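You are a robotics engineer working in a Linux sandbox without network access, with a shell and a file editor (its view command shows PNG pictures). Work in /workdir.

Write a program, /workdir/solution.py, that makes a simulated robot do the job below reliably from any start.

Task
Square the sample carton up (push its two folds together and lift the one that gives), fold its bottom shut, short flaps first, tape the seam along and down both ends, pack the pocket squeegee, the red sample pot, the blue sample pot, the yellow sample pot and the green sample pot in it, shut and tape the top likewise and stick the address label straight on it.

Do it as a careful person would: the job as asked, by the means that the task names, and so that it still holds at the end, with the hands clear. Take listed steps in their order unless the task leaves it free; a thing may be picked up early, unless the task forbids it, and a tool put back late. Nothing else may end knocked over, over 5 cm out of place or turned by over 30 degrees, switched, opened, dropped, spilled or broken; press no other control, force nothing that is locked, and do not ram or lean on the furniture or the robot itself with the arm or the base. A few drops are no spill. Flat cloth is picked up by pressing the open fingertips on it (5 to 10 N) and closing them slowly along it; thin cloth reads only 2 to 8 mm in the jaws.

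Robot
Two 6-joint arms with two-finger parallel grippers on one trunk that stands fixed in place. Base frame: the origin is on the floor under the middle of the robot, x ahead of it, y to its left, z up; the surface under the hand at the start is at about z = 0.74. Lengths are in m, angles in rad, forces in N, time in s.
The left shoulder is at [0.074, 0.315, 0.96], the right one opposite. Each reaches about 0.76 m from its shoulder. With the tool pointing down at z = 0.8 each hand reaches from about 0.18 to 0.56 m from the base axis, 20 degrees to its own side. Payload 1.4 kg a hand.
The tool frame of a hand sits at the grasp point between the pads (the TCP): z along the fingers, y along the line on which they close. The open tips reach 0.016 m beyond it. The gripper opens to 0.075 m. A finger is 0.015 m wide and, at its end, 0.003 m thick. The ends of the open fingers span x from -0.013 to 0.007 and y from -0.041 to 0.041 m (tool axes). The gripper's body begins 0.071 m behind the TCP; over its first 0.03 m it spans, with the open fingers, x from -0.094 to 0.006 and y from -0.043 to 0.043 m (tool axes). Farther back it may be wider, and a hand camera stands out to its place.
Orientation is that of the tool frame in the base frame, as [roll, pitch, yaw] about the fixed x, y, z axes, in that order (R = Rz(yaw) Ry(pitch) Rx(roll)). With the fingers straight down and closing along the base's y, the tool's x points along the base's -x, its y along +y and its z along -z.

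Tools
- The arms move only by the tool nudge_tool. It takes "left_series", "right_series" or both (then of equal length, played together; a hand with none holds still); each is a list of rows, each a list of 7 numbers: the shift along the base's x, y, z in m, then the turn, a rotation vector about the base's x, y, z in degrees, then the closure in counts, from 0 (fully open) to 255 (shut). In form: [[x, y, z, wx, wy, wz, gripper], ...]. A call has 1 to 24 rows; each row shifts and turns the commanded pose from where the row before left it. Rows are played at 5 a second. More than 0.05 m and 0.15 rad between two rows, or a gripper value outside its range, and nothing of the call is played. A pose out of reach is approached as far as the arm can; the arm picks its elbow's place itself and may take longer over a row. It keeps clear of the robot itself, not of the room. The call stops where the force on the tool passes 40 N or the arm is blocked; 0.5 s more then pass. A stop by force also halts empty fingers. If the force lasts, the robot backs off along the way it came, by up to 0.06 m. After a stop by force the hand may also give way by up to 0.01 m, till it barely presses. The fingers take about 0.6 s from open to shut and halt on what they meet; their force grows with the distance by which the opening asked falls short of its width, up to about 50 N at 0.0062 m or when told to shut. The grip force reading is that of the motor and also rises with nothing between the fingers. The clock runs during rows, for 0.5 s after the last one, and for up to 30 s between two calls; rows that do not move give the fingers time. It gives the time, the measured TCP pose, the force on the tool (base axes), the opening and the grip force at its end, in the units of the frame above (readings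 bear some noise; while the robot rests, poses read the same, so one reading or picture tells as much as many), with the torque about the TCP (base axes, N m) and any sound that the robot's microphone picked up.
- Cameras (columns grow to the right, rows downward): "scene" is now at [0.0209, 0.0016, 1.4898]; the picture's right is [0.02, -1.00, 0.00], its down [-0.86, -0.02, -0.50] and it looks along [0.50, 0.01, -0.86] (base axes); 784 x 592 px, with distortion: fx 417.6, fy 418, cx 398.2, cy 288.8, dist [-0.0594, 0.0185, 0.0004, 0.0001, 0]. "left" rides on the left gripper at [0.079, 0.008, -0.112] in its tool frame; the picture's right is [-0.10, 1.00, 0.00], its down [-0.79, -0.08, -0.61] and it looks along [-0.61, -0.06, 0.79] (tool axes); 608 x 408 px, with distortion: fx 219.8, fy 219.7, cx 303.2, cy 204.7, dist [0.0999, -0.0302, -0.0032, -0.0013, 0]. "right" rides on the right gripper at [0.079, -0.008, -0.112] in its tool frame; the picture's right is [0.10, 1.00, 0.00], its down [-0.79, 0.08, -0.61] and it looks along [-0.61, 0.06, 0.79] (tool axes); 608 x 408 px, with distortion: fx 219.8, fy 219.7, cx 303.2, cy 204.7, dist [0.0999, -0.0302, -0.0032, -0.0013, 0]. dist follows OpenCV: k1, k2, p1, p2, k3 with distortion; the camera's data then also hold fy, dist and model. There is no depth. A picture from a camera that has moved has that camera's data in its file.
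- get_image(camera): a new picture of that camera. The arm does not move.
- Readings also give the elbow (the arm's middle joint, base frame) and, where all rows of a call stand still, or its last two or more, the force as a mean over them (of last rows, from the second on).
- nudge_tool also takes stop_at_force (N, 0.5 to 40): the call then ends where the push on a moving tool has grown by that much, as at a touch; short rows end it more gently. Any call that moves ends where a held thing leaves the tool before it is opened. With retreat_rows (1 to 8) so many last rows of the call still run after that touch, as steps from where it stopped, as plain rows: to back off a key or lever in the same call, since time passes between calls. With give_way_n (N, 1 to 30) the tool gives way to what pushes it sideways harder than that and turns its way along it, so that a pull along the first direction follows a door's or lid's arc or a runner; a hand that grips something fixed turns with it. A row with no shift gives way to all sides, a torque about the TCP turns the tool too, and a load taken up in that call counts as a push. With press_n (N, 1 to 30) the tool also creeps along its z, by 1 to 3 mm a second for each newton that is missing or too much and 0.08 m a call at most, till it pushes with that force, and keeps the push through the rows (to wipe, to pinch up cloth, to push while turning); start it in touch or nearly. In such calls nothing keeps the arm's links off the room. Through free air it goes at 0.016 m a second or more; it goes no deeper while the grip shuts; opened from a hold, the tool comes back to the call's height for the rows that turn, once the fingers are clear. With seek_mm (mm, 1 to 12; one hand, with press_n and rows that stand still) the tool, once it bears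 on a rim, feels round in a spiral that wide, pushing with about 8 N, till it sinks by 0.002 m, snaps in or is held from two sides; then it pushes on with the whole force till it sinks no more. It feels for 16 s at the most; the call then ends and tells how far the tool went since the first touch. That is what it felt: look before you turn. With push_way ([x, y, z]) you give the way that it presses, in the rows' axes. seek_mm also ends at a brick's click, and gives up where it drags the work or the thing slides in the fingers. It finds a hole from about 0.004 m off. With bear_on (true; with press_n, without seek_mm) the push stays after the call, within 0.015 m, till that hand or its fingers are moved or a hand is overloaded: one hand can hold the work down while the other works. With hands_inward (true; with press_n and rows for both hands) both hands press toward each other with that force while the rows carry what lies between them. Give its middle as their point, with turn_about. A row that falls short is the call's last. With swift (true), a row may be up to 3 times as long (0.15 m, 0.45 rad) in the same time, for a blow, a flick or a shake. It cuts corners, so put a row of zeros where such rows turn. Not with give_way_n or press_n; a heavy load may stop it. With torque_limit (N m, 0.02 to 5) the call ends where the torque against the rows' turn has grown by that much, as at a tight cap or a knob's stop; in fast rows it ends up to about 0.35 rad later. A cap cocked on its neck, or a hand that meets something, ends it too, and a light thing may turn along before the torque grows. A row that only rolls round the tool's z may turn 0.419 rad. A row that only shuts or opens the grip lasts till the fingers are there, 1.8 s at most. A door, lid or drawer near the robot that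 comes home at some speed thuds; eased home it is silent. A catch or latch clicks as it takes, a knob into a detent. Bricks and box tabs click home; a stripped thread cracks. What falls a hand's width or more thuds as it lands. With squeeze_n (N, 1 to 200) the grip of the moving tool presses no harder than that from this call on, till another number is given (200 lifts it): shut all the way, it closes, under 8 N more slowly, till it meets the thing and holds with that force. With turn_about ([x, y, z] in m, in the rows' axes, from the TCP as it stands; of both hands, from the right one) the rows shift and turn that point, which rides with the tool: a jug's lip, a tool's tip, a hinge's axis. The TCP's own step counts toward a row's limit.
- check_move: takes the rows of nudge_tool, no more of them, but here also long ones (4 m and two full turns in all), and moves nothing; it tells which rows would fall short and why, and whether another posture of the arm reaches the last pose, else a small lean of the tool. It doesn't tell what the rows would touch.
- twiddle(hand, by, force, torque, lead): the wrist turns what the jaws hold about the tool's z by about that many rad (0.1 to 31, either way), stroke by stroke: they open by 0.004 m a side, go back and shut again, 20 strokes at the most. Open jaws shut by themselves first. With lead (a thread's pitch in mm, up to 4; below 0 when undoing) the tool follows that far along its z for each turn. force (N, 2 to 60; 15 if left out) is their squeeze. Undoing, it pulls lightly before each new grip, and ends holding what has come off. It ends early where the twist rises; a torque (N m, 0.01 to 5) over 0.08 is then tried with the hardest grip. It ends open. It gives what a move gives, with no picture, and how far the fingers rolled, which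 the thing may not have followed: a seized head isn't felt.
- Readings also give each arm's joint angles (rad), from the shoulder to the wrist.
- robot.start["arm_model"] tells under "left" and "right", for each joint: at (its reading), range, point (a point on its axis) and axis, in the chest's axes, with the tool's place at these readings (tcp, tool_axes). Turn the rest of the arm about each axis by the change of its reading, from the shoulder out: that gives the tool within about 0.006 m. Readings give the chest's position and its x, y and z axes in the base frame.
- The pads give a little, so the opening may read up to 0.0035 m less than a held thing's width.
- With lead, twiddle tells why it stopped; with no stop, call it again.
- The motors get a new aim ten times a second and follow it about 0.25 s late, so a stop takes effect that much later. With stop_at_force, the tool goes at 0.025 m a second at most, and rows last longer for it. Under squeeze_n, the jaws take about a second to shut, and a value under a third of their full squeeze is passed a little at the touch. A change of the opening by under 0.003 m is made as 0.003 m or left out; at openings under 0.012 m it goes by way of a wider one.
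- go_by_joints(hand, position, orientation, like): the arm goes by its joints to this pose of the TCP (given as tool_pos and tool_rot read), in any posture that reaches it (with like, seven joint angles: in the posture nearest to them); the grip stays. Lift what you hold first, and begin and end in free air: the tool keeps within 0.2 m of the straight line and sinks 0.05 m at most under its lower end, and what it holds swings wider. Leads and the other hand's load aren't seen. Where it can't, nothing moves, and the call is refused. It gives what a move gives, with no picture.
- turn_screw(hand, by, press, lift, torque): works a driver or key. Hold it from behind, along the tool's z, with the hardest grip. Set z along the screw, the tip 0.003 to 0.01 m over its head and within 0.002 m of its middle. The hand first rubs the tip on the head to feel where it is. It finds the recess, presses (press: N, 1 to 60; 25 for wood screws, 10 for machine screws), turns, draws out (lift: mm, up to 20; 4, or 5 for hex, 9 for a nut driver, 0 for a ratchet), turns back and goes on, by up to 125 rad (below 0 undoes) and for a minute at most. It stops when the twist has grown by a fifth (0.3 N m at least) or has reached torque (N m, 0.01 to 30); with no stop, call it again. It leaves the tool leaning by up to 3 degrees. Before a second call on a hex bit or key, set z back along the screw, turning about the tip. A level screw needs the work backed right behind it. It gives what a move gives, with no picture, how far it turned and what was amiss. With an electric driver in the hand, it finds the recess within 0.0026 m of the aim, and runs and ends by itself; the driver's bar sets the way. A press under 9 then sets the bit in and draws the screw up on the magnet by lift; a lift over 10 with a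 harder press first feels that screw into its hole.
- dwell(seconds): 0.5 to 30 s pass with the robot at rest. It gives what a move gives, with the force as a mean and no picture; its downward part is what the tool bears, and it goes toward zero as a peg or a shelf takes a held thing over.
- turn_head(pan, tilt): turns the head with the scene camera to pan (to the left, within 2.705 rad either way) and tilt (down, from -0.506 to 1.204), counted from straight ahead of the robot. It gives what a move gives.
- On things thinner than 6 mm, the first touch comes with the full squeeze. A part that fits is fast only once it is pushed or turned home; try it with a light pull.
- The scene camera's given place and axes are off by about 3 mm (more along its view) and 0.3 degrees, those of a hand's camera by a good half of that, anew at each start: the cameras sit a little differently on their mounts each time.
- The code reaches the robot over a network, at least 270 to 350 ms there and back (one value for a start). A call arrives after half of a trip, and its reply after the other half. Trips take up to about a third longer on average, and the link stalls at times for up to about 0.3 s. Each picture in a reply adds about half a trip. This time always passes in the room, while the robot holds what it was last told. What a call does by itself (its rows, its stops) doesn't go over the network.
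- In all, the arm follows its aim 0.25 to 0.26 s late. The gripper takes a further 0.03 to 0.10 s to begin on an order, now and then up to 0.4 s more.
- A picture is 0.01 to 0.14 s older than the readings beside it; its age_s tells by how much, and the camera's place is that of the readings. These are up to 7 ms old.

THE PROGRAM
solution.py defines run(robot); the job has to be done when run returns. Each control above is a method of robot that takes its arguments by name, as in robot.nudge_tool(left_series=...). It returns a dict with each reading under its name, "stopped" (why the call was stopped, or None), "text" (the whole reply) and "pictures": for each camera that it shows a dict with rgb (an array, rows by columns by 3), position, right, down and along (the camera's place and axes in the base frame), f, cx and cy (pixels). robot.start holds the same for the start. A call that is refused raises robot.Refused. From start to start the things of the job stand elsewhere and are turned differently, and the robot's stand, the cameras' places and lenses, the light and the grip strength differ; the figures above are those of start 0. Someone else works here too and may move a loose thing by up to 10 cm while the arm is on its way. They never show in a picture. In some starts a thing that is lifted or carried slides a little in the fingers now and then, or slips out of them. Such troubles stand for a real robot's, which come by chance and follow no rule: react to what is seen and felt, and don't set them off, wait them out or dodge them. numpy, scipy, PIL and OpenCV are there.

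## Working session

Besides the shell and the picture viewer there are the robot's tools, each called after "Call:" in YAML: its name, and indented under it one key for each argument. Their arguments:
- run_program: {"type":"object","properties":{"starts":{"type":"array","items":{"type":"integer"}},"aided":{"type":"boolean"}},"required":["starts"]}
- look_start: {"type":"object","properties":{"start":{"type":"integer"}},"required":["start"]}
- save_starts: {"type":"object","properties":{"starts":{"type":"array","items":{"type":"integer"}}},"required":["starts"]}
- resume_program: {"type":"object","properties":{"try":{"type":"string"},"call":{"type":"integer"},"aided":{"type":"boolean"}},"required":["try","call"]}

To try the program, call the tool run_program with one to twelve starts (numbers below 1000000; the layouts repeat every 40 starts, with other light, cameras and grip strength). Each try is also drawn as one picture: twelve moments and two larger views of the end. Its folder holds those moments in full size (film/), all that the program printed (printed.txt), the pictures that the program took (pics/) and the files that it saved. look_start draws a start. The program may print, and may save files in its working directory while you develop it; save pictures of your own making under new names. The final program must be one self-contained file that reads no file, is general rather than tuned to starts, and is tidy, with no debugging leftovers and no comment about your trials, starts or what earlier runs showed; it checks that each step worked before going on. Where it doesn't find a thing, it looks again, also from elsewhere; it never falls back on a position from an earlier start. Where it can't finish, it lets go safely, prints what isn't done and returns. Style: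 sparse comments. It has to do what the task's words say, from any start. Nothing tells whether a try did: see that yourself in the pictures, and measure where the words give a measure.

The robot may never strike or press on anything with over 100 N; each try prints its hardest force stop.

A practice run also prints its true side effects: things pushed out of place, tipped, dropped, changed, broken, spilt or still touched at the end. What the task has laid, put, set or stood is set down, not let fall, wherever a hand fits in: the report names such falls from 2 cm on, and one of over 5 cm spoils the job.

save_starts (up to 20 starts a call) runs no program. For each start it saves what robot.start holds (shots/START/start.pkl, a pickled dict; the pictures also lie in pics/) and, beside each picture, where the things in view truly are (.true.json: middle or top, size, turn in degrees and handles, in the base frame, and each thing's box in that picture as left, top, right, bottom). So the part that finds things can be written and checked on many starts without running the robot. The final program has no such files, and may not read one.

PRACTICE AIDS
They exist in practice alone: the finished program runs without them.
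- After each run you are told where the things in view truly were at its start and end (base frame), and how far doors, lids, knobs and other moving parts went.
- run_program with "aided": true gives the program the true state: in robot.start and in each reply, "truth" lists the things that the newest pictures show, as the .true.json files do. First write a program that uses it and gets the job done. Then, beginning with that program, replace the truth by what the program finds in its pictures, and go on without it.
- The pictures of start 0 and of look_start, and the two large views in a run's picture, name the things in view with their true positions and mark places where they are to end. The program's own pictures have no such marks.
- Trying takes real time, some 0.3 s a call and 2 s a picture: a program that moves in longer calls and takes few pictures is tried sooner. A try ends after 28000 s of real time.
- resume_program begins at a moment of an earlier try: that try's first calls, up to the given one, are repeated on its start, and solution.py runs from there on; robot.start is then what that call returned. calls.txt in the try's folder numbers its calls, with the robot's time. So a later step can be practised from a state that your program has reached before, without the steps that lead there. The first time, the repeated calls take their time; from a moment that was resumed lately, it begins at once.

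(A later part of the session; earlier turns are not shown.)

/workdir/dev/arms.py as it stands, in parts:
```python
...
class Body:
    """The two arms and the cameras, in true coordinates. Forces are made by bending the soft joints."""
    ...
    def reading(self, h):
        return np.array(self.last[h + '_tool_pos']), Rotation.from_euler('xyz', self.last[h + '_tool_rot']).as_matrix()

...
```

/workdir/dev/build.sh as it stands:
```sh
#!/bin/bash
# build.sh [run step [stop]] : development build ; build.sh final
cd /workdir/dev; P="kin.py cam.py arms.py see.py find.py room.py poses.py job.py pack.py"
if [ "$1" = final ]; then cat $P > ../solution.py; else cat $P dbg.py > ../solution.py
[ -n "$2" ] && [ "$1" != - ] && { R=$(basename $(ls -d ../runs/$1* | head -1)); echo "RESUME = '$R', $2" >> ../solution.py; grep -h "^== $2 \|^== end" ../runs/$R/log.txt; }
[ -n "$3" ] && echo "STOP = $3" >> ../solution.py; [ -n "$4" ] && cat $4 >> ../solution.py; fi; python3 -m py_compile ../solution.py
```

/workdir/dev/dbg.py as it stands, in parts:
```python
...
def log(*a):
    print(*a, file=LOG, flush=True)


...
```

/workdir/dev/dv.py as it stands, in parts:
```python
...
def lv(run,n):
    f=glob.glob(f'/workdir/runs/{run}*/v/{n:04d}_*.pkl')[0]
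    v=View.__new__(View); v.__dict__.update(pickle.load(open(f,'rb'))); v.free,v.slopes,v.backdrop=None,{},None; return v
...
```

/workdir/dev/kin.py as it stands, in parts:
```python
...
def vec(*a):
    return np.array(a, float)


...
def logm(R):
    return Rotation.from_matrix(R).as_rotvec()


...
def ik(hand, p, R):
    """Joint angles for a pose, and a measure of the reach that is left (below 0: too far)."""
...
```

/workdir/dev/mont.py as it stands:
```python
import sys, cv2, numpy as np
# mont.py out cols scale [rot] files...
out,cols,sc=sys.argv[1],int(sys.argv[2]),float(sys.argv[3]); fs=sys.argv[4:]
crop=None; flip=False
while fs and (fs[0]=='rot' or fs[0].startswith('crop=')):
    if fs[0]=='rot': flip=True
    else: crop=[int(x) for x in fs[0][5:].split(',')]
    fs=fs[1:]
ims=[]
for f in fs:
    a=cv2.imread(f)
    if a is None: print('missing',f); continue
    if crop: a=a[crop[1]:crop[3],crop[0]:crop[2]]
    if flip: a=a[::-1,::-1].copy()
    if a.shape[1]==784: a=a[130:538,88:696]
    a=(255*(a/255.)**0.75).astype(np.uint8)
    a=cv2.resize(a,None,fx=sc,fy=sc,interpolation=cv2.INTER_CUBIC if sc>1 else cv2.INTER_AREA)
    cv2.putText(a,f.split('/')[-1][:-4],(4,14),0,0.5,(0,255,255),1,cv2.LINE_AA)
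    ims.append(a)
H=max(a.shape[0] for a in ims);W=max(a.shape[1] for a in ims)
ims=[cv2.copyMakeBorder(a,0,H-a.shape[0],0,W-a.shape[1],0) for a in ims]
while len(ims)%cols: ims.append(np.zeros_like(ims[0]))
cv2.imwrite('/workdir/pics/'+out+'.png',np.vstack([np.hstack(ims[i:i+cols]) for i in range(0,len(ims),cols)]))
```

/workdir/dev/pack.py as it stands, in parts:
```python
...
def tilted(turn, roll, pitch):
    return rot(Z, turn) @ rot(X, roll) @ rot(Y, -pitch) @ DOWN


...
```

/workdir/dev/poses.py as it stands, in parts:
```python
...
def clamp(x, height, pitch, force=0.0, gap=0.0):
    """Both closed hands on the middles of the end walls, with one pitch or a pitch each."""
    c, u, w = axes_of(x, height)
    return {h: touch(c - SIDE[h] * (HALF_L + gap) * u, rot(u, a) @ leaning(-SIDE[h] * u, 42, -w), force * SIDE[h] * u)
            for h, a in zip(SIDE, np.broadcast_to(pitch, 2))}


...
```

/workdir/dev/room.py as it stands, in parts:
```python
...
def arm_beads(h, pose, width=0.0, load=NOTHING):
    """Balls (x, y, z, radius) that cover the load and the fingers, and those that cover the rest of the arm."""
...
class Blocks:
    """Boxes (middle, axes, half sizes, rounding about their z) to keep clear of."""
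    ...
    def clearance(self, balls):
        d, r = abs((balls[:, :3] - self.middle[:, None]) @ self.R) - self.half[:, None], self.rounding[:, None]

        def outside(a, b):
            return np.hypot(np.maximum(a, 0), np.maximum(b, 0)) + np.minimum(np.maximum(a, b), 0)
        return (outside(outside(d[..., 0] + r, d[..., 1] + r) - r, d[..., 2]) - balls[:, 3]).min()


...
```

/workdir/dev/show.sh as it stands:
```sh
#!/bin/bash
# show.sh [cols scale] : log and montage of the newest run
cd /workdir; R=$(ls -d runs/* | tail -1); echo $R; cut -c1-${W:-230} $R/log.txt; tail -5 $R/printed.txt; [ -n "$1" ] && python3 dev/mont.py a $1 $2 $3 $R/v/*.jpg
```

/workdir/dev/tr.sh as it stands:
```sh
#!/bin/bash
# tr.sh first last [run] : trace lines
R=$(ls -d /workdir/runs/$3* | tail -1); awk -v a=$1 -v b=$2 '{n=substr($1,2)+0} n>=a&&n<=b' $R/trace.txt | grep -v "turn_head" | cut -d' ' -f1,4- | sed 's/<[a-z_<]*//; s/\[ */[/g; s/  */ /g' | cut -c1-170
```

Call:
resume_program:
  try: "064_start16"
  call: 616
  aided: true

```text
start 16: the program ran to its end; ended at 1791 s after 209 calls; force stops 0; side effects: parcel label is still touched; picture: runs/065_start16/film.png
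truly, at the start (base frame, m): sample carton middle [0.407, -0.03, 0.742], turned -85.0 degrees; pocket squeegee middle [0.456, 0.258, 0.755], turned 105.0 degrees; sample carton inside top [0.363, -0.034, 0.818], turned -85.0 degrees; red sample pot middle [0.387, 0.2, 0.765], turned 90.0 degrees; blue sample pot middle [0.37, 0.285, 0.765], turned 99.0 degrees; yellow sample pot middle [0.304, 0.183, 0.765], turned 108.0 degrees; green sample pot middle [0.287, 0.268, 0.765], turned 117.0 degrees; address label middle [0.483, -0.394, 0.815], turned -91.0 degrees; sample carton front bottom flap middle [0.319, -0.038, 0.742], turned to 0.0 degrees (shut 90.0, open 0.0); sample carton left bottom flap middle [0.32, -0.007, 0.748], turned to 0.0 degrees (shut 90.0, open 0.0); sample carton back bottom flap middle [0.331, -0.187, 0.751], turned to 0.0 degrees (shut 90.0, open 0.0); goods tray middle [0.379, 0.243, 0.746], turned 102.0 degrees; sample carton left wall middle [0.405, 0.0, 0.748], turned to 2.0 degrees (shut 90.0, open 0.0); sample carton back wall middle [0.419, -0.18, 0.751], turned to 178.0 degrees (shut 90.0, open 0.0); sample carton left top flap middle [0.49, 0.006, 0.748], turned to 0.0 degrees (shut 90.0, open 0.0); sample carton front top flap middle [0.496, -0.023, 0.742], turned to 0.0 degrees (shut 90.0, open 0.0)
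truly, at the end (base frame, m): sample carton middle [0.48, -0.062, 0.792], turned -92.0 degrees; pocket squeegee middle [0.405, -0.003, 0.758], turned -89.0 degrees; blue sample pot middle [0.367, -0.071, 0.766], turned 15.0 degrees; address label middle [0.458, -0.442, 0.931], turned -73.0 degrees; label feeder middle [0.482, -0.403, 0.777], turned -99.0 degrees; red tape gun middle [0.425, -0.581, 0.769], turned 12.0 degrees; sample carton right wall middle [0.399, -0.169, 0.792], turned to 87.6 degrees (shut 90.0, open 0.0); sample carton right top flap middle [0.399, -0.131, 0.839], turned to 90.0 degrees (shut 90.0, open 0.0); goods tray middle [0.379, 0.242, 0.746], turned 102.0 degrees; leaflet middle [0.684, -0.176, 0.873], turned -91.0 degrees; sample carton back top flap middle [0.364, -0.064, 0.843], turned to 90.2 degrees (shut 90.0, open 0.0); sample carton front top flap middle [0.442, -0.061, 0.843], turned to 90.3 degrees (shut 90.0, open 0.0); sample carton back wall middle [0.326, -0.063, 0.792], turned to 92.4 degrees (shut 90.0, open 0.0)
truly, parts that move: sample carton front bottom flap turns from 90 (shut) to 0 (open) degrees: 0 at the start, 0 to 90.2 on the way, 90 at the end; sample carton left bottom flap turns from 90 (shut) to 0 (open) degrees: 0 at the start, 0 to 90 on the way, 89.7 at the end; sample carton back bottom flap turns from 90 (shut) to 0 (open) degrees: 0 at the start, 0 to 0 on the way, 0 at the end; sample carton left wall turns from 90 (shut) to 0 (open) degrees: 2 at the start, 2 to 87.6 on the way, 87.6 at the end; sample carton back wall turns from 90 (shut) to 0 (open) degrees: 178 at the start, 92.4 to 178 on the way, 92.4 at the end; sample carton left top flap turns from 90 (shut) to 0 (open) degrees: 0 at the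 start, -49.8 to 150.9 on the way, 91.4 at the end; sample carton front top flap turns from 90 (shut) to 0 (open) degrees: 0 at the start, 0 to 90.4 on the way, 90.3 at the end; sample carton right top flap turns from 90 (shut) to 0 (open) degrees: -0 at the start, -50 to 130 on the way, 90 at the end
```

```bash
cd /workdir/dev; W=200 ./show.sh
```

```text
runs/065_start16
  #617 see_carton [384 -26 -77.0 88.7 0 88 0 88] 0.74  | T 
== 14 fold the long top flaps call 617 t=1360 real 362
  #630 see_carton [432 -56 -52.9 88.7 0 88 0 88] 0.68  | T 
  arranged [432 -56 -52.9] need 10 stand 22
  #653 look bw=92 Fb=90 Ft=86 lt=92 lw=88 rb=90 rt=121
  #660 see_carton [430 -58 -53.0 88.7 2 88 50 88] 0.78  | T 
  arranged [430 -58 -53.0] need 10 stand 24
  #687 look [430 -58 792] -141.9 bt=90 bw=92 Ft=90 lt=92 lw=88 rt=90
  #692 see_carton [433 -49 -57.9 88.7 51 88 54 88] 0.88  | T 
== 15 tape the top call 692 t=1532 real 584
  #703 nudge_tool ["left hand out of reach, approached as far as the arm can: row 1 (row 1: the arm would meet the robot's body; short by 0.01 m and 0.035 rad)"]
  #705 see_carton [414 -134 -57.3 88.7 51 88 54 88] 0.86  | T [ 414 -134  792] -145.6 bt=53 bw=92 rt=89
  arranged [414 -134 -57.3] need 3 stand 42
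  #715 hover gun [412 -555 14.0] err [-6 6 -4.0] [0.96]
  #718 see_carton [414 -134 -57.5 88.7 51 88 54 88] 0.87  | T [ 414 -134  792] -145.6 bt=53 bw=92 rt=89
  #721 still_there 0.87
  #731 see_carton [414 -134 -57.7 88.7 90 88 90 88] 1.09  | T bt=90 bw=92 Ft=90 lt=91 lw=88 rt=90
  #740 nudge_tool ['heard: snap, rip']
  #781 nudge_tool ['heard: snap, rip, snap']
  #799 see_carton [414 -133 -57.1 88.7 90 88 90 88] 0.85  | T [ 414 -134  792] -146.1 bt=90 bw=92 rt=90 rw=88
  taped 1.0
  taped 1.0
== 16 stick the label on call 799 t=1735 real 929
  #811 see_carton [403 -61 -91.6 88.7 90 90 90 90] 0.76  | T rt=90 rw=88
  arranged [403 -61 -91.6] need 41 stand 48
  search feeder [492 -410 -65.8] err [-1 2 -0.8]
Traceback (most recent call last):
  File "solution.py", line 2423, in run
    step()
    ~~~~^^
  File "solution.py", line 2202, in label
    p, R = pinching(np.zeros(3), X, 25, turn)
    ^^^^
ValueError: too many values to unpack (expected 2)
```

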